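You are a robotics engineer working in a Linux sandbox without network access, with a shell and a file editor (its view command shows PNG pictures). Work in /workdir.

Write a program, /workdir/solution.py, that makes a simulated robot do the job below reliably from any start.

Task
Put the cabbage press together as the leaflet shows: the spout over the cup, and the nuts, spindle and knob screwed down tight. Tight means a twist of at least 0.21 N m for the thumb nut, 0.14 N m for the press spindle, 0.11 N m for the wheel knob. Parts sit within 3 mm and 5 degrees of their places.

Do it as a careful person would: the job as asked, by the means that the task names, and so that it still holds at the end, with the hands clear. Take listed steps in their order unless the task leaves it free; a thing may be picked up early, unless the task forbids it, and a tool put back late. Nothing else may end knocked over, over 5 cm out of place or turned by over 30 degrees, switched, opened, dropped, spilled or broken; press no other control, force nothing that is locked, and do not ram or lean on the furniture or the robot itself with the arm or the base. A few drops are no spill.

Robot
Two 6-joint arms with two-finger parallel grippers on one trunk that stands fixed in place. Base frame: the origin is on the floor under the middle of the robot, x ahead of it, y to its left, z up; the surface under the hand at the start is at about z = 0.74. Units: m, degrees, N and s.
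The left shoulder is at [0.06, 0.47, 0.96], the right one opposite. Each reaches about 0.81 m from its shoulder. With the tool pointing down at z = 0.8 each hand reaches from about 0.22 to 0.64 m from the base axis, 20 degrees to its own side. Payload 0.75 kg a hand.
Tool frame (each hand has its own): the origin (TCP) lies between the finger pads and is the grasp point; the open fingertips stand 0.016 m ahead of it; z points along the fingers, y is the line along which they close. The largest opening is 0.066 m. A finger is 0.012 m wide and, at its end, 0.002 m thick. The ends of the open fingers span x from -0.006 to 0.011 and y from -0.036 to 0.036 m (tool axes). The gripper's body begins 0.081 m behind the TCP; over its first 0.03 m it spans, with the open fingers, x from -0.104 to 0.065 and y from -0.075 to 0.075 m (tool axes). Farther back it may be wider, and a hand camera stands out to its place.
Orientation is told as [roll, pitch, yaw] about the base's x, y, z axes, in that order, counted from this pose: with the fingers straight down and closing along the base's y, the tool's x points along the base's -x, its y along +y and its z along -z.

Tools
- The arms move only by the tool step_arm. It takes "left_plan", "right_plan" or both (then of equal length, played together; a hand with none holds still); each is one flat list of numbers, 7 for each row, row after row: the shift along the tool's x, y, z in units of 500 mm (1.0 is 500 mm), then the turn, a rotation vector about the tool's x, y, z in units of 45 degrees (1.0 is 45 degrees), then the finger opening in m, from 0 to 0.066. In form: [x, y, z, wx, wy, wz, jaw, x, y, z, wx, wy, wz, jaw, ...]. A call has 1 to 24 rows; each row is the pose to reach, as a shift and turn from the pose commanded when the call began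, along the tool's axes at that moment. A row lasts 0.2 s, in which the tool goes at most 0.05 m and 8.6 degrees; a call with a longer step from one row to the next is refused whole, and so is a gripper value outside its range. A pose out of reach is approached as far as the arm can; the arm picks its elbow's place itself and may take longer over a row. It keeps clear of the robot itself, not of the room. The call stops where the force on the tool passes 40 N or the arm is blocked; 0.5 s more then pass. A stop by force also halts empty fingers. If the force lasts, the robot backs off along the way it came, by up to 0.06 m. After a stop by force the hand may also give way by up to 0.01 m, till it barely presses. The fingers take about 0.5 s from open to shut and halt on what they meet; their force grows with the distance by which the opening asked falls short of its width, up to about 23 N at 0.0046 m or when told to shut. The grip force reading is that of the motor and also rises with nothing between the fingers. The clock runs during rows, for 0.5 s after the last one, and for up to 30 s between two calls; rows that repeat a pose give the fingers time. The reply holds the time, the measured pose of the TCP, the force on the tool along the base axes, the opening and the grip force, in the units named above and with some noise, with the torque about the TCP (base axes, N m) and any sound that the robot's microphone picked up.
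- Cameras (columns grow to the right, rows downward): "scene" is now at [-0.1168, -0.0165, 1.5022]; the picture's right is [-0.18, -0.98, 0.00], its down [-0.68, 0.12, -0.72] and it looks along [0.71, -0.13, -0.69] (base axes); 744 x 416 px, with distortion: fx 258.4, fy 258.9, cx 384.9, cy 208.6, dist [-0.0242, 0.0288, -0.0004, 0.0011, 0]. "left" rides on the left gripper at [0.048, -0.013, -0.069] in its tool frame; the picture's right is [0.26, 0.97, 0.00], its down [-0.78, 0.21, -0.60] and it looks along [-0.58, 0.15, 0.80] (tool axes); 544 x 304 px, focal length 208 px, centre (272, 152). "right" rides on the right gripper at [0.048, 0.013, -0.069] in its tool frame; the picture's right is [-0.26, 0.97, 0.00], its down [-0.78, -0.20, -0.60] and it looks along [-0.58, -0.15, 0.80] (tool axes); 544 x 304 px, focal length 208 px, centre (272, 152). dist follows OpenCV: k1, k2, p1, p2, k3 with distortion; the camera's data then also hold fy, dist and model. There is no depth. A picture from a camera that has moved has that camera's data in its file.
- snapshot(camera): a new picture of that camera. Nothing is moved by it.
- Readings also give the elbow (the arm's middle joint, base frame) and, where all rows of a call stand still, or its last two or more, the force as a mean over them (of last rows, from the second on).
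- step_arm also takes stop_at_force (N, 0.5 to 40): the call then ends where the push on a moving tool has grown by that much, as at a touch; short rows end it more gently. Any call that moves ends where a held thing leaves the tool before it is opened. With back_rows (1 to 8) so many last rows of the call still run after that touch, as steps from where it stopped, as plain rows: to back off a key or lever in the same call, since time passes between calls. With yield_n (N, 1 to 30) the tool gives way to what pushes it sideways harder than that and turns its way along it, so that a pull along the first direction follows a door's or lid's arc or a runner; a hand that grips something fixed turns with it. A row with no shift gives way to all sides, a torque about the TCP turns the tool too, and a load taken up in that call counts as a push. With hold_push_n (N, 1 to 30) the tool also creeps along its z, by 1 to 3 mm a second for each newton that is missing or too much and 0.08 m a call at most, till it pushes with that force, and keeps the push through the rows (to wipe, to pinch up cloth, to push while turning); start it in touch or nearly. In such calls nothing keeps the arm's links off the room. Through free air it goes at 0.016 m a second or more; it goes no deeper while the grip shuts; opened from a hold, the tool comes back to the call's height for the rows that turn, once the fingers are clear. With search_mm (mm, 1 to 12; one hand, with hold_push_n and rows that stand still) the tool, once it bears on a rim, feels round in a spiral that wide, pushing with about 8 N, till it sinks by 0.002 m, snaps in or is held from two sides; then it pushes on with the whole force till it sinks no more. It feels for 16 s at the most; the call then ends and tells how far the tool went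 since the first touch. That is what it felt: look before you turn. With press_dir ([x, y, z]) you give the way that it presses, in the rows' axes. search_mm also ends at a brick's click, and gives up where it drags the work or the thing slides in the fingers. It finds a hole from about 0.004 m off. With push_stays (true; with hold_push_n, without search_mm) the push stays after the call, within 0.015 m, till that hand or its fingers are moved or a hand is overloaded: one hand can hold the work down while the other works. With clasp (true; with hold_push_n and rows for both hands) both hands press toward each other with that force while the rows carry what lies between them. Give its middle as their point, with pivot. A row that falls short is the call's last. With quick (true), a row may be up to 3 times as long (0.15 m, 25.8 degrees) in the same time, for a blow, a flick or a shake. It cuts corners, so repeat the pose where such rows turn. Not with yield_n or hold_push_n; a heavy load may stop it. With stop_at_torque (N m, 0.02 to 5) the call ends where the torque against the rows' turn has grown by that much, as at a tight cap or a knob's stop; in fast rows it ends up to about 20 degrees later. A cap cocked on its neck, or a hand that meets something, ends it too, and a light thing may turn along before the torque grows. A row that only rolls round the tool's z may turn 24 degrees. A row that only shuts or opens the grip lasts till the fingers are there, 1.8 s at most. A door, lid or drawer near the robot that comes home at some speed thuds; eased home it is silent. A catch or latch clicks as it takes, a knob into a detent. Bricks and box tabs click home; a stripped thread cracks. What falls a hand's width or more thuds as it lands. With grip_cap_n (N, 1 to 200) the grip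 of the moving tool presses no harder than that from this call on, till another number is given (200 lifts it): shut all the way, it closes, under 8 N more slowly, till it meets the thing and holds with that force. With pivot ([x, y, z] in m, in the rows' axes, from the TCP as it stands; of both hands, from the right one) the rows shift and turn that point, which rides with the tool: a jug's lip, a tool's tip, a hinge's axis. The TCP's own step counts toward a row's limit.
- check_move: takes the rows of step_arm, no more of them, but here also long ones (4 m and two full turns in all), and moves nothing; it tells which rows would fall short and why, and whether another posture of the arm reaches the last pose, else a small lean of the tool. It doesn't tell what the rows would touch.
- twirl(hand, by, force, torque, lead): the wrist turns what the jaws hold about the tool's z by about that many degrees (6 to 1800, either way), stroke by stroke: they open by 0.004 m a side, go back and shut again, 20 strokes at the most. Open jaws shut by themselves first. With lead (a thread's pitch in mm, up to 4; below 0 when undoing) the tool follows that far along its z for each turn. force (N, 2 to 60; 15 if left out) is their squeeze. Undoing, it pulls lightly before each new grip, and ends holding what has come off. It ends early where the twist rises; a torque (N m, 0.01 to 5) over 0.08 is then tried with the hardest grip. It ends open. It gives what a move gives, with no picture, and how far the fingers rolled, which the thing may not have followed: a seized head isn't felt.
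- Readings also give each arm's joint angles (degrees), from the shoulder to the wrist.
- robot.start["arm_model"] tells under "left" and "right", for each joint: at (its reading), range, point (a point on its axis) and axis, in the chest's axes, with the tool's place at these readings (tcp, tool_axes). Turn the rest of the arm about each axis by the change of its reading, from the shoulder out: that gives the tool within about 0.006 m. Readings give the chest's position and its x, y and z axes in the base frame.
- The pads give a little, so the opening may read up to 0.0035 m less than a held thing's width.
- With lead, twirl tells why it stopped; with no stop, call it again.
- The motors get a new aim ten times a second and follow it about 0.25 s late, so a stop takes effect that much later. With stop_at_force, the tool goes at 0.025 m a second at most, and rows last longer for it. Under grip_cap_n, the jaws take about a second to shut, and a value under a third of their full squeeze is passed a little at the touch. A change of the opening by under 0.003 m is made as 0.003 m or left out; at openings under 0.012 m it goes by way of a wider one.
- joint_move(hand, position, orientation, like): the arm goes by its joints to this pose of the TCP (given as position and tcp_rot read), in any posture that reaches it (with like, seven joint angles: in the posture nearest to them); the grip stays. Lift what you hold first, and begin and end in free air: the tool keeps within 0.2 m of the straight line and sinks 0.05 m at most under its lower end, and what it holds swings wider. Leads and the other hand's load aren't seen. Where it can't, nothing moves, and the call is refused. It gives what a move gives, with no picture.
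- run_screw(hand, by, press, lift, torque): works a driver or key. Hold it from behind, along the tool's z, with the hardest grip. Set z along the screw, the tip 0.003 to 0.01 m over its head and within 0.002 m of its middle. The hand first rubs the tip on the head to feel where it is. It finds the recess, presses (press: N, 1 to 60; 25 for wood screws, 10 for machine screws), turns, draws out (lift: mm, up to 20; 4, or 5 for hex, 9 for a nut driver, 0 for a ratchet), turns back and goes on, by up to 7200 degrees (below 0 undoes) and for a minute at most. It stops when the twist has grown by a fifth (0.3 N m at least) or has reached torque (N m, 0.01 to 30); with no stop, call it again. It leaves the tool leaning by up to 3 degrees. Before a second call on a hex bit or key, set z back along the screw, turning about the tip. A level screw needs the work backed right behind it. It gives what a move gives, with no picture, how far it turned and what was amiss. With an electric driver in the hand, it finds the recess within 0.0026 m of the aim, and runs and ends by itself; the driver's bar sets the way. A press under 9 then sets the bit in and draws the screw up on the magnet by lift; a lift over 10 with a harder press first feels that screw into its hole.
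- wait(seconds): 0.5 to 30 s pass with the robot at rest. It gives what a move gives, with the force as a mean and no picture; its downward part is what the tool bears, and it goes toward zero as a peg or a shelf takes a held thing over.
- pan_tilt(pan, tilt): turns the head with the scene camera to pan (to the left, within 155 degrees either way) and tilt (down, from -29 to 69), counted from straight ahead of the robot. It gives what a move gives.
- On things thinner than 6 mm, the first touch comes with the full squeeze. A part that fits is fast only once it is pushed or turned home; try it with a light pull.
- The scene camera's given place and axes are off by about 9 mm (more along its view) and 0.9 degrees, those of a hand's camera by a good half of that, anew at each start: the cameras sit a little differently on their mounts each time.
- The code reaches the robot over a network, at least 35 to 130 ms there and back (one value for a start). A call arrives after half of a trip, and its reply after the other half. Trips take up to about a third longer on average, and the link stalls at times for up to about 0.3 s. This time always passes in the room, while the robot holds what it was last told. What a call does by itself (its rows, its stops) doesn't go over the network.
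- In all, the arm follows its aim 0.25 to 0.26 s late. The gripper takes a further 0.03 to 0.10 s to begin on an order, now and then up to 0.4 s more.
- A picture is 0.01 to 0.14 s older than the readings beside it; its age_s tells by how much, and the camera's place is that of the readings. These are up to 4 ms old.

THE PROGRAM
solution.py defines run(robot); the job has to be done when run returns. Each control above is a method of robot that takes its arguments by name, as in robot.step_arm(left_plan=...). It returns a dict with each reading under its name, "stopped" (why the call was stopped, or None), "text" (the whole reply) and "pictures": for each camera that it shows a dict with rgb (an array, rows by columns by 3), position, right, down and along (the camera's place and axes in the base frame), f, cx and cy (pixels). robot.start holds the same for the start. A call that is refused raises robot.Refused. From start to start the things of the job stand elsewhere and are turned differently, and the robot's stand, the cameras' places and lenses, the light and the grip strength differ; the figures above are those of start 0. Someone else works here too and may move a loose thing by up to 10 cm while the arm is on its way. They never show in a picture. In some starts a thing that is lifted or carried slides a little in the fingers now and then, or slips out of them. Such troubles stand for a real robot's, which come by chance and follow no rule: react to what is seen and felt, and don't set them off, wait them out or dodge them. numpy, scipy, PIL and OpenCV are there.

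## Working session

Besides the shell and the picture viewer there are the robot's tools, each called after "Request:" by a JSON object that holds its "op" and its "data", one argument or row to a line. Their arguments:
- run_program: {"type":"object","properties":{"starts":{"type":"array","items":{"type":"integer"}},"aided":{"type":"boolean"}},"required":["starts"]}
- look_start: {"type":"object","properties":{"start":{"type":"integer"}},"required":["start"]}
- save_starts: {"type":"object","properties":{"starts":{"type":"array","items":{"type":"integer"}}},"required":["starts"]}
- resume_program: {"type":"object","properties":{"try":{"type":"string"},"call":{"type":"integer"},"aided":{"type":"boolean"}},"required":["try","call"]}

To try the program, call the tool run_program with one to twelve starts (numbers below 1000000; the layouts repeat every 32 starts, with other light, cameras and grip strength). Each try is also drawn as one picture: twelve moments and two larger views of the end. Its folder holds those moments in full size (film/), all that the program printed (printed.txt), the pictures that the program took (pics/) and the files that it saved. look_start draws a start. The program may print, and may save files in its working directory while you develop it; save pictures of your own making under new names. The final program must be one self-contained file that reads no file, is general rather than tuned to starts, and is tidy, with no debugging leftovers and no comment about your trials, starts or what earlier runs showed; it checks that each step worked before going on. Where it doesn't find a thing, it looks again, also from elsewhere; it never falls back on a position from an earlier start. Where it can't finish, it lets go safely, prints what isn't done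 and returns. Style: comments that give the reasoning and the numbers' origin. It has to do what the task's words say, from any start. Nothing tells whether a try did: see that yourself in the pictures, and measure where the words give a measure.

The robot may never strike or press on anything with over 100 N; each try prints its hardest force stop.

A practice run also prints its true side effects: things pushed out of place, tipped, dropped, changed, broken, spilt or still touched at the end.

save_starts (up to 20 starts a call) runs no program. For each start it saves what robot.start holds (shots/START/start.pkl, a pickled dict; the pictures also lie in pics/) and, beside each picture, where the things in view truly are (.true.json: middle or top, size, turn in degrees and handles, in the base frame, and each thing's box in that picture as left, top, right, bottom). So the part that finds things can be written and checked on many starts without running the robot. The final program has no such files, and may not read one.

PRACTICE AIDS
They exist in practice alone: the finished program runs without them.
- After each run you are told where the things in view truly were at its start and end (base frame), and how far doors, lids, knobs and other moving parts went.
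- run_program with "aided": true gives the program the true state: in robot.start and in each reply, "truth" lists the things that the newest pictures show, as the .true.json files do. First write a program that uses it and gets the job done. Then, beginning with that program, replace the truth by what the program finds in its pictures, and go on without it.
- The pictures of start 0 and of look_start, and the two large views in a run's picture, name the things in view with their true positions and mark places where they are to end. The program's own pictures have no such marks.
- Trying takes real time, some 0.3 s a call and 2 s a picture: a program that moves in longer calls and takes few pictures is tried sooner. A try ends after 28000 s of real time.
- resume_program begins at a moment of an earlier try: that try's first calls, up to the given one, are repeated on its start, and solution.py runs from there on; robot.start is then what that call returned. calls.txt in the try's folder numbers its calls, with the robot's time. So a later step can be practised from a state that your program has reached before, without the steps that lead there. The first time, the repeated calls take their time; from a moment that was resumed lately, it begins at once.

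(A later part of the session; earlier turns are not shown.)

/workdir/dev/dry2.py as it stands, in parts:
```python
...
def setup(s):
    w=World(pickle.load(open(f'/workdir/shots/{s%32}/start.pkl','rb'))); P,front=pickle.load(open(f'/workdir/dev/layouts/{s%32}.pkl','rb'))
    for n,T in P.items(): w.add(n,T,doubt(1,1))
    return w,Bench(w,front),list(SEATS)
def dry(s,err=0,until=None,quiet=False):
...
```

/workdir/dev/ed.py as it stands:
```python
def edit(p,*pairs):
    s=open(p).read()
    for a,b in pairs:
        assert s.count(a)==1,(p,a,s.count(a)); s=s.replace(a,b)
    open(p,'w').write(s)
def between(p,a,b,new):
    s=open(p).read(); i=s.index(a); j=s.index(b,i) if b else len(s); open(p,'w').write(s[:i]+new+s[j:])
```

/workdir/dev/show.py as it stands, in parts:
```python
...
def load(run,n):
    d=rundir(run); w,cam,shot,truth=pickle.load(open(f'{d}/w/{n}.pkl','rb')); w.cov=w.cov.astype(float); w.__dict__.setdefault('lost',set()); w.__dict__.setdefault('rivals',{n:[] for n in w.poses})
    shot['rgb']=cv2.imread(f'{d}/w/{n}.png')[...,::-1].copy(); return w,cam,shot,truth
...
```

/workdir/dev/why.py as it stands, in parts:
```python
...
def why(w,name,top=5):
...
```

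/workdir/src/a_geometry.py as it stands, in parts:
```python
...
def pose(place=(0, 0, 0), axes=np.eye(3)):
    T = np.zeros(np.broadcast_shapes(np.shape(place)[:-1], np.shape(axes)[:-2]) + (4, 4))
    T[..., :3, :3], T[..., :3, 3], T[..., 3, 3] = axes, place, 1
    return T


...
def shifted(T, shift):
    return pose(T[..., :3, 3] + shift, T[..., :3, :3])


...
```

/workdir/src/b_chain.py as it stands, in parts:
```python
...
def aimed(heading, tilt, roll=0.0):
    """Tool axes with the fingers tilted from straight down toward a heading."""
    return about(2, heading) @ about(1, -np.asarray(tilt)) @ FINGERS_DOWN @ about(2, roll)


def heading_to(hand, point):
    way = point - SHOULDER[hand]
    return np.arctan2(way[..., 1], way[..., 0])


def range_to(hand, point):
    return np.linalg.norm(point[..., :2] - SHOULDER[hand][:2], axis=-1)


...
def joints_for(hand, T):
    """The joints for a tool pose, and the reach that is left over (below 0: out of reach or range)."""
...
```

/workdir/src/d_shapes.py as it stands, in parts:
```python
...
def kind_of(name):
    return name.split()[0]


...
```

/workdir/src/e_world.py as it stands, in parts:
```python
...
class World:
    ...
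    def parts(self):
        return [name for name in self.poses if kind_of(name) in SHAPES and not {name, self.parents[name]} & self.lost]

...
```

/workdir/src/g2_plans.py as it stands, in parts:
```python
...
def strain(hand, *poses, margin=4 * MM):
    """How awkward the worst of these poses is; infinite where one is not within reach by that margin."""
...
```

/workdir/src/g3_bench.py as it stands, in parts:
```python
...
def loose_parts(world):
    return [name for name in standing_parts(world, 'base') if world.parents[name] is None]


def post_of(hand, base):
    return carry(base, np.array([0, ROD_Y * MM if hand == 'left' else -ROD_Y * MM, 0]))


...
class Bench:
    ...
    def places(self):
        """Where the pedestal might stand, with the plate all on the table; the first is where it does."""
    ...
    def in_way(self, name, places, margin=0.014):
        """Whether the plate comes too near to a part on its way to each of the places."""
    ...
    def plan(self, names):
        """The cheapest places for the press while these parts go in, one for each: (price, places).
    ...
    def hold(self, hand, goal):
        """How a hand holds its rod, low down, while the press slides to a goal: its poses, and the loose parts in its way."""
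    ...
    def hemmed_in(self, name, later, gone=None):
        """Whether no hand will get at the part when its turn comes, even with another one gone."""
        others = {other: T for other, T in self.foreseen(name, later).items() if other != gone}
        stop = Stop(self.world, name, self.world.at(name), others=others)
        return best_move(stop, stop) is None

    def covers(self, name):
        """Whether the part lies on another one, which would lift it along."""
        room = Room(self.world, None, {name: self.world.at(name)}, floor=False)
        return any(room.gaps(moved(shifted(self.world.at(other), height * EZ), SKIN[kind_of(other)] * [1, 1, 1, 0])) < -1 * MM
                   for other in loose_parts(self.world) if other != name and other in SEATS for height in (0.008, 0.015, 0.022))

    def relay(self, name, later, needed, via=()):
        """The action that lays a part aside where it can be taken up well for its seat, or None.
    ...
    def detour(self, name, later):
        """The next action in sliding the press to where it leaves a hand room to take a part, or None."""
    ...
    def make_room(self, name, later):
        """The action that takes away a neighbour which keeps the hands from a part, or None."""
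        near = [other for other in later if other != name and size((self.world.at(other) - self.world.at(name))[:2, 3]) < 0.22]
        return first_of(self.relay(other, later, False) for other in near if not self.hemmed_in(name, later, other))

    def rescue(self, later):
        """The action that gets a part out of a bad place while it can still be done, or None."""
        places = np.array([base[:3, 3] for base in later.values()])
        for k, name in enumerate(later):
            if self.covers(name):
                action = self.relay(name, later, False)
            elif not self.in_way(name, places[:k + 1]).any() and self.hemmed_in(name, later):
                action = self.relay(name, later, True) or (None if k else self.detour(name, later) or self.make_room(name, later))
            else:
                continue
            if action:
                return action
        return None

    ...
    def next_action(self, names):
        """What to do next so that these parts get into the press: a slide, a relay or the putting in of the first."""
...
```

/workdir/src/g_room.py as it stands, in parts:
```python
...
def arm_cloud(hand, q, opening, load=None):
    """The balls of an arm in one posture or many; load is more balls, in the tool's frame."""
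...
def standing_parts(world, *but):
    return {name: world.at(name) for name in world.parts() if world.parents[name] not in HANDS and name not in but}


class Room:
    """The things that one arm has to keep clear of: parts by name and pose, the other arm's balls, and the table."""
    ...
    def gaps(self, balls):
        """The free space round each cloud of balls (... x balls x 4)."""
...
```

```bash
cd /workdir; cat dev/stub.py; cat dev/rec.py; grep -n "#dev" src/*.py | cut -c1-110; cat /tmp/m1.txt /tmp/m2.txt | cut -c1-420
```

```text
import sys; sys.path[:0]=['/workdir/dev','/workdir/src']
from rec import *
from n_job import *
import sys; sys.path[:0]=['/workdir/dev','/workdir/src']
import pickle,copy,time,os,numpy as np
np.set_printoptions(precision=3,suppress=True,linewidth=200)
_f=None; S=dict(n=0,t=0.,stdout=not os.getcwd().startswith('/workdir/runs'),quiet=False,truth=None)
def note(*a):
    global _f
    if S['quiet']: return
    if S['stdout']: return print(*a)
    if _f is None: _f=open('log.txt','a')
    print(*a,file=_f,flush=True)
log=note
def note_call(arms,control,args):
    r=arms.reading; S['n']+=1; S['t']=r.get('time_s',0); hs=[h for h in('left','right') if h+'_plan' in args or args.get('hand')==h]
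    o={k:(np.round(v,3).tolist() if isinstance(v,(list,float)) else v) for k,v in args.items() if not k.endswith('_plan') and k!='hand'}
    s=' '.join(f"{h[0].upper()} n={len(args.get(h+'_plan',[]))//7} p={(arms.world.at(h)[:3,3]*1000).round(1)} F={r[h+'_ft_force']} w={r[h+'_gripper_width']*1000:.1f}/{r[h+'_gripper_force']}" for h in hs)
    if not S['stdout']:
        if control=='step_arm': S['pending']=(S['n'],hs,dict(arms.world.joints),{h:arms.world.held(h) for h in hs},bool(r['stopped']) or len(o)>0,{h:r[h+'_ft_force'] for h in hs})
    extra=[l for l in r['text'].split('\n') if l.strip() and not l.startswith(('time_s','left_','right_','chest','head','left joints','right joints','stops so far'))]
    note(f"      #{S['n']} t={S['t']} {control if control!='step_arm' else ''} {s} {o or ''} {'STOP '+r['stopped'] if r['stopped'] else ''} {' | '.join(extra)}")
def note_aim(arms):
    if not S['stdout']: pickle.dump((*S['pending'],dict(arms.aim)),open('lag.pkl','ab'))
def note_picture(world,camera,reply):
    S['n']+=1; S['truth']=reply.get('truth'); shot=reply['pictures'][camera]
    if not S['stdout']:
        import cv2
        w=copy.copy(world); w.cov=w.cov.astype(np.float32); os.makedirs('w',exist_ok=True)
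        pickle.dump((w,camera,{k:v for k,v in shot.items() if k!='rgb'},S['truth']),open(f"w/{S['n']}.pkl",'wb'))
        cv2.imwrite(f"w/{S['n']}.png",shot['rgb'][...,::-1])
    note(f"      #{S['n']} picture {camera}")
def note_fit(fit,found):
    if found is None or not fit.count: return note(f"        fit {fit.name}: out of sight")
    s=fit.step/([1e-3]*3+[np.pi/180]*3)
    note(f"        fit {fit.name}: {'ok ' if found else 'NO '} q={fit.quality:.2f} n={fit.count} sur={fit.surprise:.0f} step={s.round(1)}")
def checkpoint(job,label):
    note(f"==== {label} after call {S['n']} t={S['t']} cpu={time.process_time():.0f}")
    if not S['stdout']:
        r=job.arms.robot; job.arms.robot=job.robot=None; pickle.dump((job,S['n']),open(f"ck{S['n']}.pkl",'wb')); job.arms.robot=job.robot=r
def resume(robot,run,n):
    job,S['n']=pickle.load(open(f'/workdir/runs/{run}/ck{n}.pkl','rb')); job.arms.robot=job.robot=robot
    if not hasattr(job.arms,'roughness'): job.arms.bias={h:np.zeros(6) for h in('left','right')}; job.arms.roughness={h:np.ones(6) for h in('left','right')}
    w=job.world; w.__dict__.setdefault('rivals',{n:[] for n in w.poses})
    for k,v in type(job.search)(job.arms,job.eyes).__dict__.items(): job.search.__dict__.setdefault(k,v if k!='tumbled' else True)
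    note('resumed',run,n,'time',robot.start.get('time_s')); return job
def truth_of(*words):
    for t in S['truth'] or []:
        if any(w in t['name'] for w in words): note('        TRUTH',t['name'],t['centre'],'yaw',t['yaw'],'tilt',t['tilt'],t['foot_top_z'],{k:v for k,v in t.items() if k not in('name','centre','yaw','tilt','foot_top_z','size','box')} or '')
def note_survey(world,front):
    if S['stdout']: return
    pickle.dump(({n:world.at(n) for n in world.parts()},front),open('layout.pkl','wb')); note('SURVEYED t',S['t'],'front',round(front,3),'cpu',round(time.process_time()))
src/a_geometry.py:216:from rec import S, note, note_call, note_picture, note_fit, note_aim, note_survey, check
src/f_sight.py:59:        self.surprise = float(self.step @ np.linalg.solve(self.prior, self.step))  #dev
src/h_arms.py:61:        note_call(self, control, arguments)  #dev
src/h_arms.py:94:            note_aim(self)  #dev
src/h_arms.py:161:        note('travel', hand, goal[:3, 3], 'spare', round(spare / MM, 1), 'rows', len(q))  #d
src/h_arms.py:259:            note('   settle', hand, (miss / MM).round(1), round(turned / DEG, 1), (self.bias
src/i_eyes.py:25:        note_picture(self.world, camera, reply)  #dev
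src/i_eyes.py:43:            note('        WAYS', name, [(round(lean_of(f.result()) / DEG), round(float(f.qual
src/i_eyes.py:61:                note_fit(fit, False)  #dev
src/i_eyes.py:63:        note_fit(fit, fit.holds())  #dev
src/j_skills.py:43:        note('   in hand', (step_between(inverse(move.grip), world.poses[name]) / ([MM] * 3
src/j_skills.py:61:        note('   AT', self.name, (self.miss() / MM).round(1), 'lean', (self.world.at(self.n
src/j_skills.py:89:            note('   DOWN', self.name, (self.miss() / MM).round(1), 'wanted', round(height 
src/j_skills.py:204:            note('   SLID', stretch, count, (misses[:, :2] / MM).round(1).tolist())  #dev
src/k_screws.py:58:        note('   ROLL', round(angle / DEG), 'at', round(self.roll() / DEG), 'M', arms.readi
src/k_screws.py:112:            note('   LEFT', self.name, round(self.to_go() / MM, 1), 'best', round(self.bes
src/m_search.py:183:            fit.count >= 28 and fit.worth() > 0.4 and note(f'        prove {name}: q={fit.
src/m_search.py:242:                    note('   SURE', name, round(float(fit.worth()), 2), fit.count)  #dev
src/m_search.py:256:            note('   REFUTED', name)  #dev
src/m_search.py:308:            note('LEADS', [(lead.name, round(float(lead.score), 2), *lead.pose[:2, 3].roun
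src/m_search.py:349:        note('   FINGERS', hand, [((step[:3] / MM).round().tolist(), round(sum(fit.refine(
src/m_search.py:397:        note_survey(world, front)  #dev
src/n_job.py:25:        note('   SEATED?', name, off.round(1), round(lean_of(T) / DEG, 1), round(turned / DEG,
src/n_job.py:36:        truth_of(kind_of(name))  #dev
src/n_job.py:67:        note('ACTION', what, name, (how.hand, round(how.cost, 1), how.goal[:3, 3], 'tilt', rou
src/n_job.py:141:            note('TROUBLE', trouble); truth_of('')  #dev
src/n_job.py:149:            checkpoint(self, f'{self.todo[:1]} {self.loose}')  #dev
src/n_job.py:166:        truth_of('')  #dev
src/n_job.py:181:        note('END', undone, 't', S['t'])  #dev
All parts are in and screwed down.
24 cup:r0.8 pan:l0.2 bat:l0.0 plr:l0.4 ~nut:l0.6 ~nut:r1.1 >>(0.36,-0.01) slt:r0.2 slt:r0.8 bem:r-0.0 nut:l0.1 nut:r0.7 spe:r0.0 whl:r0.0 knb:l0.2 >>(0.49,0.05) | done t=856 gap=-7@t=187 cpu=93
All parts are in and screwed down.
25 cup:l0.7 pan:l1.8 ~nut:l0.7 >>(0.37,0.02) bat:l-0.1 plr:r0.2 slt:r0.0 slt:r1.6 bem:r0.2 nut:l0.2 nut:r0.1 spe:r2.0 whl:r0.3 knb:l0.0 >>(0.49,-0.04) | done t=839 gap=-7@t=105 cpu=29
Trouble: no way was found to put the beam in.
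Trouble: no way was found to put the beam in.
Trouble: no way was found to put the beam in.
Trouble: no way was found to put the beam in.
Trouble: no way was found to put the beam in.
Not done: the beam is not in; the nut left is not in; the nut right is not in; the spindle is not in; the wheel is not in; the knob is not in.
26 cup:l0.2 pan:l0.2 bat:l0.0 plr:l0.4 ~nut:l1.0 >>(0.35,0.04) slt:r0.3 slt:r1.5 >>(0.36,0.01) >>(0.36,-0.02) >>(0.37,-0.05) >>(0.37,0.06) >>(0.49,0.06) | INCOMPLETE t=407 gap=-4@t=140 cpu=69
Trouble: no way was found to put the spindle in.
Trouble: no way was found to put the spindle in.
Trouble: no way was found to put the spindle in.
Trouble: no way was found to put the spindle in.
Trouble: no way was found to put the spindle in.
Not done: the spindle is not in; the wheel is not in; the knob is not in.
27 cup:l0.5 ~nut:l1.4 ~nut:r1.1 >>(0.41,0.01) pan:l0.2 bat:l-0.1 plr:r0.3 >>(0.41,-0.05) slt:r0.5 slt:r0.9 bem:r0.0 nut:l0.1 nut:r0.2 >>(0.41,0.05) >>(0.41,-0.09) >>(0.44,-0.08) >>(0.54,0.01) | INCOMPLETE t=690 gap=-6@t=88 cpu=210
All parts are in and screwed down.
28 cup:l0.2 pan:l0.2 bat:l0.0 plr:l0.3 ~nut:l0.8 ~bem:r1.3 ~nut:r1.5 >>(0.41,0.00) slt:r0.9 slt:r1.5 bem:r0.3 >>(0.41,0.05) nut:l0.1 nut:r0.1 ~spe:r2.6 spe:r2.1 whl:r0.9 knb:l0.1 >>(0.53,0.10) | done t=892 gap=-4@t=179 cpu=48
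All parts are in and screwed down.
30 cup:l0.2 pan:l0.3 bat:l-0.1 plr:l0.2 ~bem:r1.2 ~nut:l1.3 >>(0.40,0.04) slt:r0.9 slt:l2.7 bem:r0.6 nut:l0.0 nut:l0.6 ~spe:r2.3 spe:r3.5 whl:r0.8 knb:l0.1 >>(0.53,0.12) | done t=868 gap=-5@t=164 cpu=51
All parts are in and screwed down.
31 ~spe:r5.1 cup:l0.3 pan:l0.3 bat:l0.2 plr:l0.5 >>(0.43,-0.03) slt:r0.0 slt:r1.3 bem:r0.2 nut:l0.3 >>(0.40,-0.04) nut:r0.1 spe:r4.6 whl:r0.0 knb:l0.5 >>(0.48,0.01) | done t=868 gap=-7@t=421 cpu=90
All parts are in and screwed down.
14 ~spe:r3.9 cup:l0.2 pan:l0.2 bat:l-0.0 plr:l0.4 ~nut:l1.0 >>(0.36,0.02) slt:r0.2 slt:r1.6 bem:r0.6 nut:l0.1 nut:r0.1 spe:r1.7 whl:r0.1 knb:l0.1 >>(0.49,0.05) | done t=822 gap=-4@t=164 cpu=94
All parts are in and screwed down.
16 cup:l0.4 ~spe:r3.0 >>(0.40,-0.02) pan:l0.2 bat:l-0.0 plr:r0.1 slt:r0.0 slt:r1.2 bem:r0.1 nut:l0.3 >>(0.38,-0.03) nut:r0.0 spe:r1.7 whl:r0.1 knb:l0.4 >>(0.48,0.00) | done t=876 gap=-7@t=426 cpu=118
All parts are in and screwed down.
18 ~spe:l9.9 cup:l0.3 pan:l0.2 bat:l-0.0 plr:l0.0 ~nut:l0.9 >>(0.41,0.14) ~nut:r2.2 ~bem:r1.9 >>(0.40,0.01) slt:r1.0 slt:r2.1 bem:r0.7 nut:l0.1 nut:r0.0 >>(0.40,0.04) spe:l1.4 whl:r0.9 knb:l0.0 >>(0.54,0.15) | done t=935 gap=-2@t=170 cpu=67
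All parts are in and screwed down.
4 ~spe:r10.1 cup:l0.2 pan:l0.2 bat:l-0.0 plr:l1.0 ~nut:l1.1 >>(0.34,0.01) slt:r0.0 slt:r1.1 bem:r0.0 nut:l0.0 nut:r0.5 spe:r3.6 whl:r0.0 knb:l0.2 >>(0.48,0.06) | done t=807 gap=-3@t=22 cpu=114
```

```bash
cd /workdir/dev; export OMP_NUM_THREADS=1 OPENBLAS_NUM_THREADS=1; cat top.py | head -30; cat why.py | head -40; cat mock.py; cat /tmp/m1.txt | tail -2 | cut -c1-400
```

```text
"""top.py LAYOUTS: top view of surveyed layouts -> v/a.png"""
from dry2 import *
def draw(w,B,label):
    S_=620; W=int(.9*S_);H=int(.55*S_); im=np.full((H,W,3),255,np.uint8); P=lambda x,y:(int((0.55-y)*S_),int((0.82-x)*S_))
    for sy in(.47,-.47):
        for r in (.56,.72): cv2.circle(im,P(.06,sy),int(r*S_),(255,200,150),1)
    col=dict(cup=(200,200,0),pan=(120,120,120),basket=(40,100,160),plunger=(80,160,220),sleeve=(0,0,0),beam=(0,140,0),wheel=(0,0,220),nut=(0,190,230),spindle=(255,0,255),knob=(0,0,0),base=(0,140,0),board=(80,160,220),leaflet=(255,150,150))
    for n in w.parts():
        sk=B.skin(n); h=cv2.convexHull(sk[:,:2].astype(np.float32))[:,0]
        cv2.polylines(im,[np.array([P(*p) for p in h])],True,col[kind_of(n)],1); c=sk.mean(0); cv2.putText(im,n[:3],P(c[0],c[1]+.015),0,.35,col[kind_of(n)])
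    cv2.rectangle(im,P(*B.low),P(*B.high),(0,0,255),1); cv2.putText(im,label,(3,14),0,.5,(0,0,0)); cv2.rectangle(im,(0,0),(W-1,H-1),(0,0,0),1)
    return im
if __name__=='__main__':
    ims=[draw(*setup(int(s))[:2],s) for s in sys.argv[1:]]
    while len(ims)%2: ims.append(ims[0]*0+255)
    cv2.imwrite('/workdir/v/a.png',np.vstack([np.hstack(ims[i:i+2]) for i in range(0,len(ims),2)]))
from dry2 import *
def why(w,name,top=5):
    G=GRIPS[kind_of(name)]; st=Stop(w,name,w.at(name)); T0=w.at(name); R=[]
    print(name,'at',T0[:3,3].round(3),'axis',T0[:3,2].round(2),'base',w.at('base')[:2,3].round(3))
    for h in HANDS:
        c=st.strains(h,G.poses)[0]
        for j in np.flatnonzero(np.isfinite(c)):
            T=T0@G.poses[j]; way=np.array([T,backed_off(T,.3*BACK_OFF),backed_off(T)]); wd=G.widths[j]+AIR
            g={n:Room(w,h,{n:U},floor=False).around(way,wd) for n,U in {**st.others,name:T0}.items() if size((U-T0)[:2,3])<.3}
            g['floor']=Room(w,h,{}).around(way,wd); n=min(g,key=g.get)
            R.append((round(g[n]*1e3,1),n,h,round(c[j],1),'w',round(G.widths[j]*1e3),'tilt',round(np.degrees(np.arccos(-T[2,2]))),'second',sorted((round(v*1e3,1),k) for k,v in g.items())[1]))
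    print(len(R),'reachable')
    for r in sorted(R,reverse=True)[:top]: print('  ',*r)
if __name__=='__main__':
    for s in sys.argv[1:]:
        w,B,todo=setup(int(s)); why(w,'spindle',4); print('covers',B.covers('spindle'))
        w.poses['base']=shifted(w.at('base'),[-.13,0.03,0]); why(w,'spindle',4)
"""mock.py LAYOUT.. : the job on a kinematic stand-in, with fits replaced by the truth. Finds crashes and planning dead ends."""
import sys; sys.path[:0]=['/workdir/dev','/workdir/src']
from rec import *
import n_job,i_eyes,m_search
from n_job import *
import dry,lay,traceback,json
class Refused(Exception): pass
def layout(s,w):
    f=f'/workdir/dev/layouts/{s%32}.pkl'
    if os.path.exists(f):
        P,front=pickle.load(open(f,'rb'))
        for n,T in P.items(): w.add(n,T,doubt(1,1))
        return front
    dry.fill(w,dry.merged(lay.things(s)),spin=np.random.default_rng(s).uniform(0,6.28)); b=w.at('base')[:3,3]; w.add('leaflet',standing(b[0]+.165,b[1]),doubt(1,1)); return b[0]-.25
def rest(n,T):
    k=kind_of(n); m=middle_of(n,T)*[1,1,0]
    if lean_of(T)<.6 or k not in ON_SIDE: return standing(*T[:2,3],yaw_of(T))
    return shifted(lying(k,180) if lean_of(T)>2.5 else lying(k,ON_SIDE[k],np.degrees(np.arctan2(T[1,2],T[0,2]))),m)
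class Robot:
    Refused=Refused
    def __init__(s,n):
        s.start=pickle.load(open(f'/workdir/shots/{n%32}/start.pkl','rb')); w=World(s.start); s.front=layout(n,w); s.T={k:w.at(k) for k in w.parts()}
        s.q={h:w.joints[h].copy() for h in HANDS}; s.cmd={h:tool_at(h,s.q[h]+sag(h,s.q[h],0)) for h in HANDS}; s.open=dict.fromkeys(HANDS,.066); s.held=dict.fromkeys(HANDS); s.on=set(); s.t=0; s.M=dict.fromkeys(HANDS,0.); s.wind={}; s.worst=(1,''); s.events=[]
    def reading(s,stopped=None):
        r=dict(time_s=round(s.t,1),stopped=stopped,text=stopped or '')
        for h in HANDS:
            T=tool_at(h,s.q[h]); r[h+'_position']=T[:3,3]; r[h+'_tcp_rot']=Rotation.from_matrix(T[:3,:3]@FINGERS_DOWN).as_euler('xyz',degrees=True)
            r.update({h+'_ft_force':[0,0,0],h+'_moment':[0,0,s.M[h]],h+'_gripper_width':s.open[h],h+'_gripper_force':33 if s.held[h] else 0,h+'_joint angles':[0]*7})
        return r
    def seat(s,n): return s.T['base']@pose(np.multiply(SEATS[n].place,MM))
    def go(s,h,T):
        c,sp=joints_for(h,T); q=s.q[h]; A=tool_at(h,q)
        if joints_for(h,T)[0][4]<5*DEG: print('wrist straight')
        n=s.held[h][0] if s.held[h] else None
        for _ in range(3):
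            g=sag(h,q,WEIGHT.get(kind_of(n or 'x'),0)); f=FRICTION+LOADED_FRICTION*abs(g); q=np.clip(s.q[h],c-g-f,c-g+f)
        d=q[5]-s.q[h][5]; s.q[h]=q; B=tool_at(h,q)
        if n and n!='base':
            if n in s.on and kind_of(n) in THREADS:
                th=THREADS[kind_of(n)]; z=s.T[n][2,3]-d/2/np.pi*th.pitch*MM; lo=s.seat(n)[2,3]-th.length*MM
                s.wind[n]=s.wind.get(n,0)+max(lo-z,0)/MM/th.pitch*360; s.T[n][2,3]=max(z,lo); s.M[h]=.14+min(.45,.026*s.wind[n])
            else:
                s.T[n]=B@s.held[h][1]; near=size((s.T[n]-s.seat(n))[:2,3])<6*MM; lo=s.seat(n)[2,3] if near else rest(n,s.T[n])[2,3]-(0.004 if n=='spindle' else 0)
                if s.T[n][2,3]<lo and B[2,3]<A[2,3]+1e-4:
                    B=shifted(B,(lo-s.T[n][2,3])*EZ); s.q[h]=joints_for(h,B)[0]; s.T[n]=B@s.held[h][1]
    def jaw(s,h,j):
        T=tool_at(h,s.q[h])
        if s.held[h] and j>s.open[h]:
            n=s.held[h][0]; s.held[h]=None
            if n!='base' and n not in s.on:
                if size((s.T[n]-s.seat(n))[:2,3])<3*MM: s.T[n]=pose(s.seat(n)[:3,3],about(2,yaw_of(s.T[n]))); s.on.add(n)
                else: s.T[n]=rest(n,s.T[n])
        if not s.held[h]:
            if j<s.open[h]:
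                ys=np.linspace(-s.open[h]/2,s.open[h]/2,133)
                for z in (.008,.011) if not any("nut" in n and lean_of(U)>2 and size((U-T)[:3,3])<.04 for n,U in s.T.items()) else (.013,):
                  for x in (0,.002,-.002):
                    P=carry(T,np.c_[0*ys+x,ys,0*ys+z])
                    for n,U in s.T.items():
                        if s.held[h]: break
                        ins=np.min([so.distance(carry(inverse(U@so.frame),P)) for so in SHAPES[kind_of(n)]],0)<0
                        if n=='base': ins=np.min([so.distance(carry(inverse(U@so.frame),carry(T,np.c_[0*ys+x,ys,0*ys+z-.006]))) for so in SHAPES['base']],0)<0
                        if ins.any() and np.ptp(ys[ins])>j:
                            post=abs(carry(inverse(s.T['base']),T[:3,3])[2]-.07)<.04 and (n=='base' or 'sleeve' in n and n in s.on)
                            s.open[h]=np.ptp(ys[ins])+.0003; s.held[h]=('base',T[:3,3]-post_of(h,s.T['base'])) if post else (n,inverse(T)@U)
                            if n in s.on and kind_of(n) not in THREADS and not post: s.on.remove(n)
            if not s.held[h]: s.open[h]=j
    def step_arm(s,left_plan=None,right_plan=None,**o):
        plans={h:np.reshape(p,(-1,7)) for h,p in (('left',left_plan),('right',right_plan)) if p is not None}; c0=dict(s.cmd); s.t+=.7
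        for h,p in plans.items():
            assert len(p)<=24; Ts=[np.eye(4)]+[pose(r[:3]*.5,turn(r[3:6]*45*DEG)) for r in p]
            for A,B in zip(Ts,Ts[1:]):
                d=step_between(A,B)
                if size(d[:3])>.0501 or size(d[3:])>(24 if size(d[:3])<.001 else 8.61)*DEG: raise Refused(f'row too long {d}')
        for k in range(len(next(iter(plans.values())))):
            s.t+=.2
            for h,p in plans.items():
                r=p[k]; s.cmd[h]=c0[h]@pose(r[:3]*.5,turn(r[3:6]*45*DEG)); s.go(h,s.cmd[h]); s.jaw(h,r[6])
                if not s.held[h] or k%2==0:
                    g=Room(None,h,{n:T for n,T in s.T.items() if not(s.held[h] and (n==s.held[h][0] or s.held[h][0]=='base' and n in s.on))}).gaps(arm_cloud(h,s.q[h],s.open[h]))
                    if g<s.worst[0]: s.worst=(float(g),f't={s.t:.0f}')
            if all(s.held[h] and s.held[h][0]=='base' for h in HANDS):
                l,r=(tool_at(h,s.q[h])[:3,3]-s.held[h][1] for h in HANDS); B=standing(*(l+r)[:2]/2,np.arctan2(*(l-r)[1::-1])-np.pi/2); D=B@inverse(s.T['base'])
                for n in s.on: s.T[n]=D@s.T[n]
                s.T['base']=B
        return s.reading()
    def joint_move(s,hand,position,orientation,like=None):
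        s.cmd[hand]=pose(position,Rotation.from_euler('xyz',orientation,degrees=True).as_matrix()@FINGERS_DOWN); s.go(hand,s.cmd[hand]); s.t+=.9; return s.reading()
    def pan_tilt(s,**k): return s.reading()
def picture(s,camera): s.arms.robot.t+=.2; return None
class F:
    def __init__(s,r): s.r=r
    def holds(s): return s.r is True
    def fails(s): return s.r is False
def fit(*a): return F(fit0(*a))
def fit0(s,camera,pic,name):
    w,R=s.world,s.arms.robot
    if name in HANDS or name not in R.T: return None
    if camera!='scene':
        p=carry(inverse(w.at(camera+' camera')),carry(w.at(name),MIDDLE[kind_of(name)]))
        if p[2]<0 or abs(p[0]/p[2])>1.5 or abs(p[1]/p[2])>1.: return None
    if size((R.T[name]-w.at(name))[:3,3])>.1 or size(middle_of(name,R.T[name])-middle_of(name,w.at(name)))>.02: return False
    if w.parents[name] is None and lean_of(R.T[name])>.4 and name!='spindle': R.T[name]=pose(middle_of(name,R.T[name])-w.at(name)[:3,:3]@MIDDLE[kind_of(name)],w.at(name)[:3,:3])
    w.loosen(name,doubt(1,1)); w.assume(name,None,R.T[name],np.eye(6),[.1*MM]*3+[.1*DEG]*3)
    for h in HANDS: w.offsets[h]*=0; w.slop[h]*=0
    w.poses[name]=inverse(w.at(w.parents[name]))@R.T[name]; return True
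def survey(s):
    R=s.arms.robot; s.world.cov*=1e-6
    for n,T in R.T.items(): s.world.add(n,T.copy(),doubt(1,1))
    for h in HANDS: s.arms.play({h:s.arms.line(h,shifted(s.arms.aim[h],max(1.06-s.arms.aim[h][2,3],0)*EZ))}); s.arms.play({h:s.arms.line(h,PARK[h])})
    return R.front
def refind(s,*a):
    R=s.arms.robot
    for n,T in R.T.items():
        if n in s.world.poses and s.world.parents[n] is None: s.world.add(n,T.copy(),doubt(1,1))
    for h in HANDS: s.arms.travel(h,PARK[h])
    s.world.lost.clear()
Eyes.picture,Eyes.fit,Search.survey,Search.update=picture,fit,survey,refind
def one(n,verbose=False,hook=None):
    R=Robot(n); S['quiet']=not verbose; j=Job(R); acts=[]; act=j.act; t0=time.process_time()
    def rec(a):
        acts.append(f'>>({a.how[0][0,3]:.2f},{a.how[0][1,3]:.2f})' if a.what=='slide' else ('~' if a.what=='relay' else '')+f'{a.name[:2]}{a.name[-1]}:{a.how.hand[0]}{a.how.cost:.1f}')
        if hook: hook(R,j,a)
        return act(a)
    j.act=rec
    try: j.run(); end='done' if len(R.on)==12 else 'INCOMPLETE'
    except Trouble as t: end=f'TROUBLE {t}'
    except Exception: end='CRASH '+traceback.format_exc()[-900:]
    print(n,' '.join(acts),'|',end,f't={R.t:.0f} gap={R.worst[0]*1000:.0f}@{R.worst[1]} cpu={time.process_time()-t0:.0f}',flush=True)
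if __name__=='__main__':
    for n in sys.argv[1:]:
        if n!='-v': one(int(n),'-v' in sys.argv)
All parts are in and screwed down.
28 cup:l0.2 pan:l0.2 bat:l0.0 plr:l0.3 ~nut:l0.8 ~bem:r1.3 ~nut:r1.5 >>(0.41,0.00) slt:r0.9 slt:r1.5 bem:r0.3 >>(0.41,0.05) nut:l0.1 nut:r0.1 ~spe:r2.6 spe:r2.1 whl:r0.9 knb:l0.1 >>(0.53,0.10) | done t=892 gap=-4@t=179 cpu=48
```

```bash
cd /workdir/dev; export OMP_NUM_THREADS=1 OPENBLAS_NUM_THREADS=1; python3 top.py 26 27 29 28; cat dry2.py; ps aux | grep mock | head -3
```

```text
"""dry2.py [-e] LAYOUTS: planner alone on surveyed layouts (-e: with errors of slides and relays)"""
import sys; sys.path[:0]=['/workdir/dev','/workdir/src']
from rec import *
from g3_bench import *
def setup(s):
    w=World(pickle.load(open(f'/workdir/shots/{s%32}/start.pkl','rb'))); P,front=pickle.load(open(f'/workdir/dev/layouts/{s%32}.pkl','rb'))
    for n,T in P.items(): w.add(n,T,doubt(1,1))
    return w,Bench(w,front),list(SEATS)
def dry(s,err=0,until=None,quiet=False):
    w,B,todo=setup(s); b=B.home[:3,3]; out=f'{s} ({b[0]:.3f},{b[1]:.2f}):'; t0=time.process_time(); rng=np.random.default_rng(s); n_act=0
    for _ in range(32):
        if not todo and size(w.at('base')[:3,3]-b)<.035 or todo and todo[0]==until: break
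        act=B.next_action(todo) if todo else B.way_home(todo)
        if act is None: out+=f' **NONE {todo[:1]}**'; break
        n,m=act.name,act.how; n_act+=1
        if act.what=='slide':
            g=m[0]; out+=f' >>({g[0,3]:.2f},{g[1,3]:.2f})'; w.poses['base']=nudged(g,err*rng.normal(size=6)*[.003,.003,0,0,0,2.5*DEG])
        elif act.what=='relay': w.poses[n]=nudged(m.goal,err*rng.normal(size=6)*[.002,.002,0,0,0,2*DEG]); B.relays[n]+=1; out+=f' ~{n[:2]}{n[-1]}:{m.hand[0]}{m.cost:.1f}'
        else:
            if m.cost>2.5 or n=='spindle': out+=f' {n[:2]}{n[-1]}:{m.hand[0]}{m.cost:.1f}'
            else: out+='.'
            todo.remove(n); w.poses[n]=shifted(m.goal,-EZ*dict(nut=.007,spindle=.03,knob=.0075).get(kind_of(n),0)); w.attach(n,'base')
    if not quiet: print(out,f'[{n_act} acts {time.process_time()-t0:.0f}s]',flush=True)
    return w,B,todo
if __name__=='__main__':
    for s in sys.argv[1:]:
        if s[0]!='-': dry(int(s),'-e' in sys.argv)
agent    12183  0.0  0.0   4320  2628 ?        S    20:22   0:00 grep mock
```

View /workdir/v/a.png

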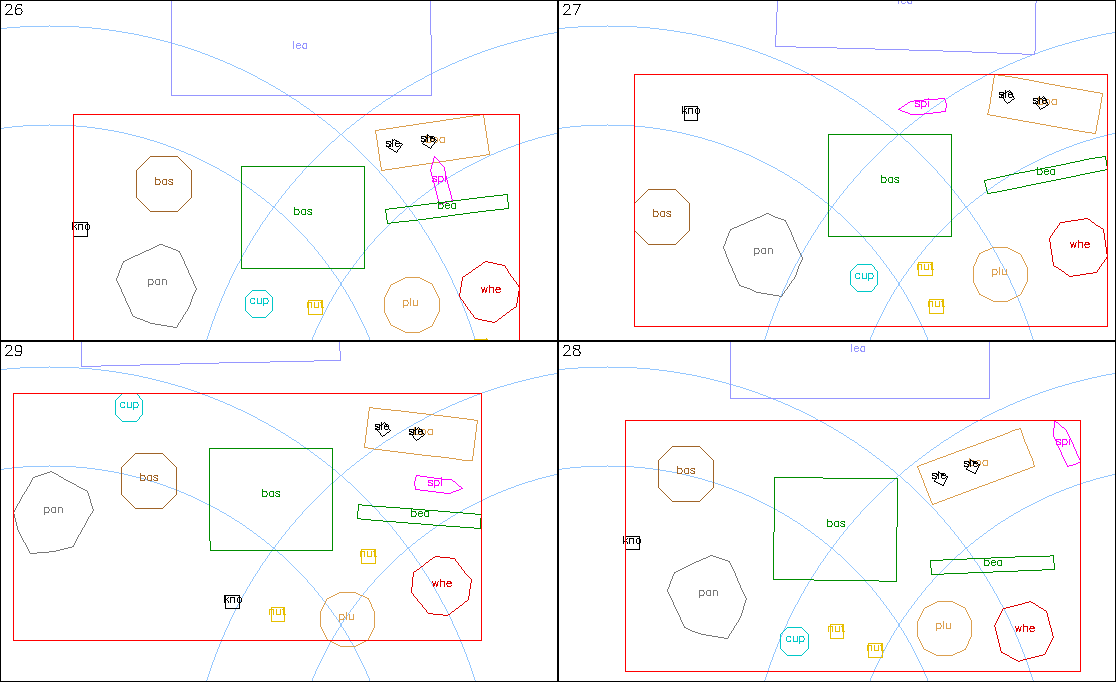

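```bash
cd /workdir/dev; export OMP_NUM_THREADS=1 OPENBLAS_NUM_THREADS=1; pkill -f mock.py; cat > /tmp/a.py <<'E'
import sys; sys.path[:0]=['/workdir/dev']
from why import *
w,B,todo=dry(26,until='beam')
print(w.at('spindle')[:3,3],w.at('spindle')[:3,2],w.at('beam')[:3,3], 'covers',B.covers('spindle'),B.covers('beam'))
why(w,'beam',4); why(w,'spindle',8)
w,B,todo=setup(27); why(w,'spindle',5)
w.poses['base']=shifted(w.at('base'),[-.13,0.03,0]); why(w,'spindle',5)
print([range_to(h,w.at('spindle')[:3,3]) for h in HANDS])
E
python3 /tmp/a.py & timeout 200 python3 - <<'E'
import sys; sys.path[:0]=['/workdir/dev']
from why import *
w,B,todo=setup(29); why(w,'cup',4); why(w,'spindle',4); print([range_to(h,w.at('cup')[:3,3]) for h in HANDS]); print(w.at('base')[:3,3],B.low,B.high)
t=time.time(); print(B.plan(todo)[0],time.time()-t); print([None if T is None else T[:2,3].round(2).tolist() for T in B.plan(todo)[1]])
a=B.next_action(todo); print(a and a[:2],time.time()-t)
E
wait
```

```text
cup at [0.713 0.342 0.74 ] axis [-0.  0.  1.] base [0.592 0.112]
31 reachable
   6.5 basket left 0.6 w 47 tilt 30 second (6.8, 'cup')
   4.0 basket left 0.7 w 47 tilt 30 second (6.8, 'cup')
   2.2 basket left 0.6 w 47 tilt 30 second (6.7, 'floor')
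   1.8 basket left 0.9 w 47 tilt 40 second (6.2, 'floor')
spindle at [ 0.591 -0.121  0.746] axis [-0.11 -0.98  0.19] base [0.592 0.112]
447 reachable
   7.2 spindle right 0.9 w 28 tilt 39 second (7.9, 'beam')
   7.2 spindle right 0.7 w 28 tilt 34 second (8.3, 'beam')
   7.2 spindle right 0.5 w 28 tilt 29 second (8.6, 'beam')
   7.2 spindle right 0.5 w 28 tilt 29 second (7.3, 'beam')
[np.float64(0.665294296702158), np.float64(1.0415575877996672)]
[0.592 0.112 0.74 ] [ 0.338 -0.226] [0.735 0.528]
11.763363895204751 4.404686450958252
[None, None, None, None, [0.46, -0.16], [0.46, -0.16], [0.46, -0.16], [0.46, -0.16], [0.46, -0.16], [0.46, -0.16], [0.46, -0.16], [0.46, -0.16]]
('put', 'cup') 15.606236219406128
26 (0.497,0.06):.... ~nut:l1.0 >>(0.35,0.04).. [8 acts 31s]
[ 0.494 -0.169  0.756] [0.97  0.24  0.029] [ 0.483 -0.171  0.74 ] covers False True
beam at [ 0.483 -0.171  0.74 ] axis [-0. -0.  1.] base [0.35 0.04]
13 reachable
   -7.4 spindle right 0.6 w 32 tilt 30 second (1.0, 'floor')
   -7.4 spindle right 0.3 w 32 tilt 20 second (0.1, 'floor')
   -7.9 spindle right 0.9 w 32 tilt 40 second (0.8, 'floor')
   -8.7 spindle right 0.3 w 32 tilt 20 second (1.4, 'floor')
spindle at [ 0.494 -0.169  0.756] axis [0.97 0.24 0.03] base [0.35 0.04]
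476 reachable
   7.2 spindle right 0.9 w 28 tilt 32 second (11.0, 'floor')
   7.2 spindle right 0.9 w 28 tilt 32 second (7.6, 'floor')
   7.2 spindle right 0.8 w 28 tilt 32 second (9.0, 'floor')
   7.2 spindle right 0.7 w 28 tilt 15 second (8.0, 'floor')
   7.2 spindle right 0.6 w 28 tilt 27 second (11.3, 'floor')
   7.2 spindle right 0.6 w 28 tilt 27 second (7.7, 'floor')
   7.2 spindle right 0.5 w 28 tilt 27 second (9.6, 'floor')
   7.2 spindle right 0.4 w 28 tilt 24 second (7.4, 'floor')
spindle at [ 0.651 -0.075  0.746] axis [-0.09  0.99  0.12] base [0.549 0.015]
0 reachable
spindle at [ 0.651 -0.075  0.746] axis [-0.09  0.99  0.12] base [0.419 0.045]
0 reachable
[np.float64(0.8036521776438267), np.float64(0.7108033833075962)]
```

```bash
cd /workdir/dev; export OMP_NUM_THREADS=1 OPENBLAS_NUM_THREADS=1; cat ../src/b_chain.py; python3 - <<'E'
from ed import *
edit('/workdir/src/g3_bench.py',
("""            if self.covers(name):
                action = self.relay(name, later, False)
            elif not self.in_way(name, places[:k + 1]).any() and self.hemmed_in(name, later):
                action = self.relay(name, later, True) or (None if k else self.detour(name, later) or self.make_room(name, later))
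            else:
                continue
""","""            action = kind_of(name) in ON_SIDE and self.covers(name) and self.relay(name, later, False)
            if not action and not self.in_way(name, places[:k + 1]).any() and self.hemmed_in(name, later):
                action = self.relay(name, later, True) or (None if k else self.make_room(name, later) or self.detour(name, later))
"""))
E
cat > /tmp/a.py <<'E'
import sys; sys.path[:0]=['/workdir/dev']
from why import *
import g3_bench
for f in ('toward','relay','rescue','put','detour','make_room','plan'):
    def wrapf(f,o):
        def g(s,*a):
            t=time.process_time(); r=o(s,*a); dt=time.process_time()-t
            if dt>1 or f in('toward',): print('   ',f,a[0][:2,3].round(2) if f=='toward' else a[0] if isinstance(a[0],str) else '',round(dt,1),'->',r and (r[:2] if f!='plan' else round(r[0],1)),s.stuck,len(s.barred),flush=True)
            return r
        return g
    setattr(Bench,f,wrapf(f,getattr(Bench,f)))
dry(29)
E
timeout 280 python3 /tmp/a.py & timeout 280 python3 dry2.py 26; wait
```

```text
from a_geometry import *

# ----------------------------------------------------------------------------
# The arms' kinematics, as robot.start["arm_model"] gives them. Joints, in radians:
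# waist, shoulder, elbow, forearm roll, wrist pitch, wrist roll. All functions take
# one posture or an array of them.
# ----------------------------------------------------------------------------

HANDS = ('left', 'right')
OTHER = dict(left='right', right='left')
SHOULDER = dict(left=np.array([0.06, 0.47, 0.96]), right=np.array([0.06, -0.47, 0.96]))
UPPER_ARM, FOREARM, HAND = np.array([0.0595, 0, 0.3]), 0.3, 0.1997
REACH = size(UPPER_ARM) + FOREARM                                  # shoulder to wrist, stretched
# Inside the joints' ranges by more than their offsets; the wrist stays bent one way, so it never flips.
JOINT_LOW = np.array([-120, -60, 0, -85, 17, -166]) * DEG
JOINT_HIGH = np.array([120, 67, 150, 85, 120, 166]) * DEG
FINGERS_DOWN = np.diag([-1.0, 1.0, -1.0])


def about(axis, angles):
    """Rotation matrices about the x, y or z axis (0, 1, 2)."""
    c, s = np.cos(angles), np.sin(angles)
    i, j = (axis + 1) % 3, (axis + 2) % 3
    R = np.zeros(np.shape(angles) + (3, 3))
    R[..., axis, axis], R[..., i, i], R[..., j, j], R[..., j, i], R[..., i, j] = 1, c, c, s, -s
    return R


def aimed(heading, tilt, roll=0.0):
    """Tool axes with the fingers tilted from straight down toward a heading."""
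    return about(2, heading) @ about(1, -np.asarray(tilt)) @ FINGERS_DOWN @ about(2, roll)


def heading_to(hand, point):
    way = point - SHOULDER[hand]
    return np.arctan2(way[..., 1], way[..., 0])


def range_to(hand, point):
    return np.linalg.norm(point[..., :2] - SHOULDER[hand][:2], axis=-1)


def links(hand, q):
    """The poses of upper arm, forearm, rolled forearm, wrist and tool."""
    waist = about(2, q[..., 0])
    upper, fore = waist @ about(1, q[..., 1]), waist @ about(1, q[..., 1] + q[..., 2])
    rolled = fore @ about(2, q[..., 3])
    bent = rolled @ about(1, q[..., 4])
    elbow = SHOULDER[hand] + upper @ UPPER_ARM
    wrist = elbow + FOREARM * fore[..., 2]
    return (pose(SHOULDER[hand], upper), pose(elbow, fore), pose(wrist, rolled), pose(wrist, bent),
            pose(wrist + HAND * bent[..., 2], bent @ about(2, q[..., 5])))


def tool_at(hand, q):
    return links(hand, q)[-1]


def joints_for(hand, T):
    """The joints for a tool pose, and the reach that is left over (below 0: out of reach or range)."""
    wrist = T[..., :3, 3] - HAND * T[..., :3, 2] - SHOULDER[hand]
    far, upper, crook = np.linalg.norm(wrist, axis=-1), size(UPPER_ARM), np.arctan2(*UPPER_ARM[::2])
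    bend = np.arccos(np.clip((far ** 2 - upper ** 2 - FOREARM ** 2) / (2 * upper * FOREARM), -1, 1))
    waist = np.arctan2(wrist[..., 1], wrist[..., 0])
    rise = (np.arctan2(np.hypot(wrist[..., 0], wrist[..., 1]), wrist[..., 2])
            - np.arctan2(FOREARM * np.sin(bend), upper + FOREARM * np.cos(bend)))
    M = np.swapaxes(about(2, waist) @ about(1, rise + bend), -1, -2) @ T[..., :3, :3]
    q = np.stack([waist, rise - crook, bend + crook, np.arctan2(M[..., 1, 2], M[..., 0, 2]),
                  np.arccos(np.clip(M[..., 2, 2], -1, 1)), np.arctan2(M[..., 2, 1], -M[..., 2, 0])], -1)
    inside = np.minimum(q - JOINT_LOW, JOINT_HIGH - q).min(-1)
    return q, np.where(inside > 0, REACH - far, np.minimum(inside, REACH - far))


def jacobian(hand, q):
    """The tool's nudge for a small turn of each joint."""
    upper, fore, rolled, bent, tool = links(hand, q)
    axes = np.array([EZ, upper[:3, 1], fore[:3, 1], fore[:3, 2], rolled[:3, 1], bent[:3, 2]])
    levers = tool[:3, 3] - np.array([T[:3, 3] for T in (upper, upper, fore, fore, bent, bent)])
    return np.vstack([np.cross(axes, levers).T, axes.T])


def read_pose(reading, hand):
    axes = Rotation.from_euler('xyz', reading[hand + '_tcp_rot'], degrees=True).as_matrix() @ FINGERS_DOWN
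    return pose(reading[hand + '_position'], axes)
    plan  4.4 -> 11.8 set() 0
    plan  3.7 -> 11.8 set() 0
    plan  3.7 -> 11.8 set() 0
    plan  3.8 -> 11.8 set() 0
    plan  3.2 -> 11.8 set() 0
    plan  3.0 -> 11.8 set() 0
    plan  1.7 -> 11.8 set() 0
    plan  1.5 -> 11.8 set() 0
    toward [ 0.46 -0.16] 0.1 -> None set() 1
    toward [ 0.47 -0.09] 0.1 -> None set() 2
    toward [ 0.49 -0.1 ] 0.1 -> None set() 3
    toward [ 0.49 -0.08] 0.1 -> None set() 4
    toward [ 0.51 -0.11] 0.1 -> None set() 5
    toward [ 0.49 -0.12] 0.1 -> None set() 6
    toward [ 0.47 -0.11] 0.1 -> None set() 7
    toward [ 0.51 -0.13] 0.1 -> None set() 8
    toward [ 0.47 -0.13] 0.1 -> None set() 9
    toward [ 0.46 -0.07] 0.1 -> None set() 10
    toward [ 0.46 -0.05] 0.1 -> None set() 11
    toward [ 0.52 -0.15] 0.1 -> None set() 12
    toward [ 0.51 -0.09] 0.1 -> None set() 13
    toward [ 0.49 -0.14] 0.1 -> None set() 14
26 (0.497,0.06):.... ~nut:l1.0 >>(0.35,0.04).. ~spe:r2.5... spe:r7.5.. >>(0.49,0.06) [16 acts 52s]
    toward [ 0.5  -0.16] 0.1 -> None set() 15
    toward [ 0.48 -0.16] 0.1 -> None set() 16
    toward [ 0.49 -0.06] 0.1 -> None set() 17
    toward [ 0.51 -0.07] 0.1 -> None set() 18
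    toward [ 0.46 -0.03] 0.0 -> None set() 19
    toward [ 0.48 -0.04] 0.1 -> None set() 20
29 (0.592,0.11):.... **NONE ['sleeve right']** [4 acts 59s]
```

```bash
cd /workdir/dev; export OMP_NUM_THREADS=1 OPENBLAS_NUM_THREADS=1; cat > /tmp/a.py <<'E'
import sys; sys.path[:0]=['/workdir/dev']
from why import *
w,B,todo=dry(29,until='sleeve right'); pickle.dump((w,B,todo),open('/tmp/l29.pkl','wb'))
for g in ((.46,-.16),(.46,-.05),(.46,0.0),(.46,.05)):
    goal=pose((*g,TABLE),B.home[:3,:3])
    print(g,{h:(lambda r:(r[0] is not None,r[1]))(B.hold(h,goal)) for h in HANDS},[n for n in loose_parts(w) if B.in_way(n,goal[None,:3,3])[0]])
for n in w.parts(): print(n,w.at(n)[:3,3].round(3))
print(B.low)
E
python3 /tmp/a.py; grep -i "board\|base" /workdir/shots/29/pics/000_scene.true.json | head -0; python3 - <<'E'
import json
for t in json.load(open('/workdir/shots/29/pics/000_scene.true.json')): print(t['name'],t['centre'])
E
```

```text
29 (0.592,0.11):.... [4 acts 26s]
(0.46, -0.16) {'left': (True, []), 'right': (False, [])} ['spindle', 'beam', 'wheel', 'nut right']
(0.46, -0.05) {'left': (True, []), 'right': (False, [])} ['beam', 'wheel', 'nut left', 'nut right']
(0.46, 0.0) {'left': (True, []), 'right': (False, [])} ['beam', 'wheel', 'knob', 'nut left', 'nut right']
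(0.46, 0.05) {'left': (True, []), 'right': (False, [])} ['beam', 'knob', 'nut left', 'nut right']
base [0.592 0.112 0.74 ]
leaflet [0.784 0.209 0.74 ]
board [ 0.67  -0.129  0.74 ]
spindle [ 0.591 -0.121  0.746]
sleeve left [ 0.677 -0.069  0.752]
basket [0.592 0.113 0.79 ]
pan [0.592 0.113 0.78 ]
beam [ 0.537 -0.127  0.74 ]
wheel [ 0.425 -0.162  0.741]
sleeve right [ 0.67  -0.123  0.751]
plunger [0.592 0.113 0.795]
cup [0.514 0.112 0.754]
knob [0.399 0.175 0.74 ]
nut left [0.378 0.102 0.74 ]
nut right [ 0.472 -0.045  0.74 ]
[ 0.338 -0.226]Traceback (most recent call last):
  File "<stdin>", line 2, in <module>
TypeError: string indices must be integers, not 'str'
```

```bash
cd /workdir/dev; export OMP_NUM_THREADS=1 OPENBLAS_NUM_THREADS=1; cat > /tmp/a.py <<'E'
import sys; sys.path[:0]=['/workdir/dev']
from why import *
w,B,todo=pickle.load(open('/tmp/l29.pkl','rb')); world=w; hand='right'
for g in ((.46,-.05),(.46,.05),(.5,.1)):
    goal=pose((*g,TABLE),B.home[:3,:3]); start=w.at('base')
    path = np.linspace(post_of(hand, start), post_of(hand, goal), 5)
    aside, tilt, height = (a.reshape(-1, 1) for a in np.meshgrid(np.arange(-40, 41, 10) * DEG, np.arange(45, 86, 5) * DEG, np.arange(50, 91, 10) * MM))
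    axes = aimed(heading_to(hand, path) + aside, tilt)
    T = pose(path + height[..., None] * EZ - 2 * MM * axes[..., 2], axes)
    T = np.concatenate([T[:, :1] @ pose(-BACK_OFF * EZ), T, T[:, -1:] @ pose(-BACK_OFF * EZ)], 1)
    st=strain(hand,T); ok=np.isfinite(st.max(1)); print(g,'reachable',ok.sum(),'per pose',np.isfinite(st).sum(0))
    parts=standing_parts(w); press=Room(w,hand,{n:parts.pop(n) for n in list(parts) if 'base' in (n,w.parents[n])}); R=[]
    for k in np.flatnonzero(ok):
        balls=arm_cloud(hand,joints_for(hand,T[k])[0],POST_OPENING)
        gap=press.gaps(balls-np.c_[path[[0,0,1,2,3,4,4]]-path[0],np.zeros(7)][:,None]).min()
        near={n:round(float(Room(w,hand,{n:parts[n]},floor=False).gaps(balls).min())*1e3,1) for n in parts}
        R.append((round(float(gap)*1e3,1),round(aside[k,0]/DEG),round(tilt[k,0]/DEG),round(height[k,0]*1e3),{n:v for n,v in near.items() if v<8}))
    R=[r for r in R if r[0]>3]; print(len(R),'clear of press')
    for r in sorted(R,key=lambda r:-min([v for n,v in r[4].items() if 'sleeve' in n or n=='board']+[9]))[:6]: print('  ',r)
E
python3 /tmp/a.py
```

```text
(0.46, -0.05) reachable 0 per pose [121  57 123  74  46  22  30]
0 clear of press
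(0.46, 0.05) reachable 0 per pose [121  57 121  96  74  58  58]
0 clear of press
(0.5, 0.1) reachable 6 per pose [121  57  97 128 117  94  90]
4 clear of press
   (6.7, -20, 50, 90, {})
   (4.7, 20, 50, 70, {})
   (7.0, 20, 50, 80, {})
   (13.2, 20, 50, 90, {})
```

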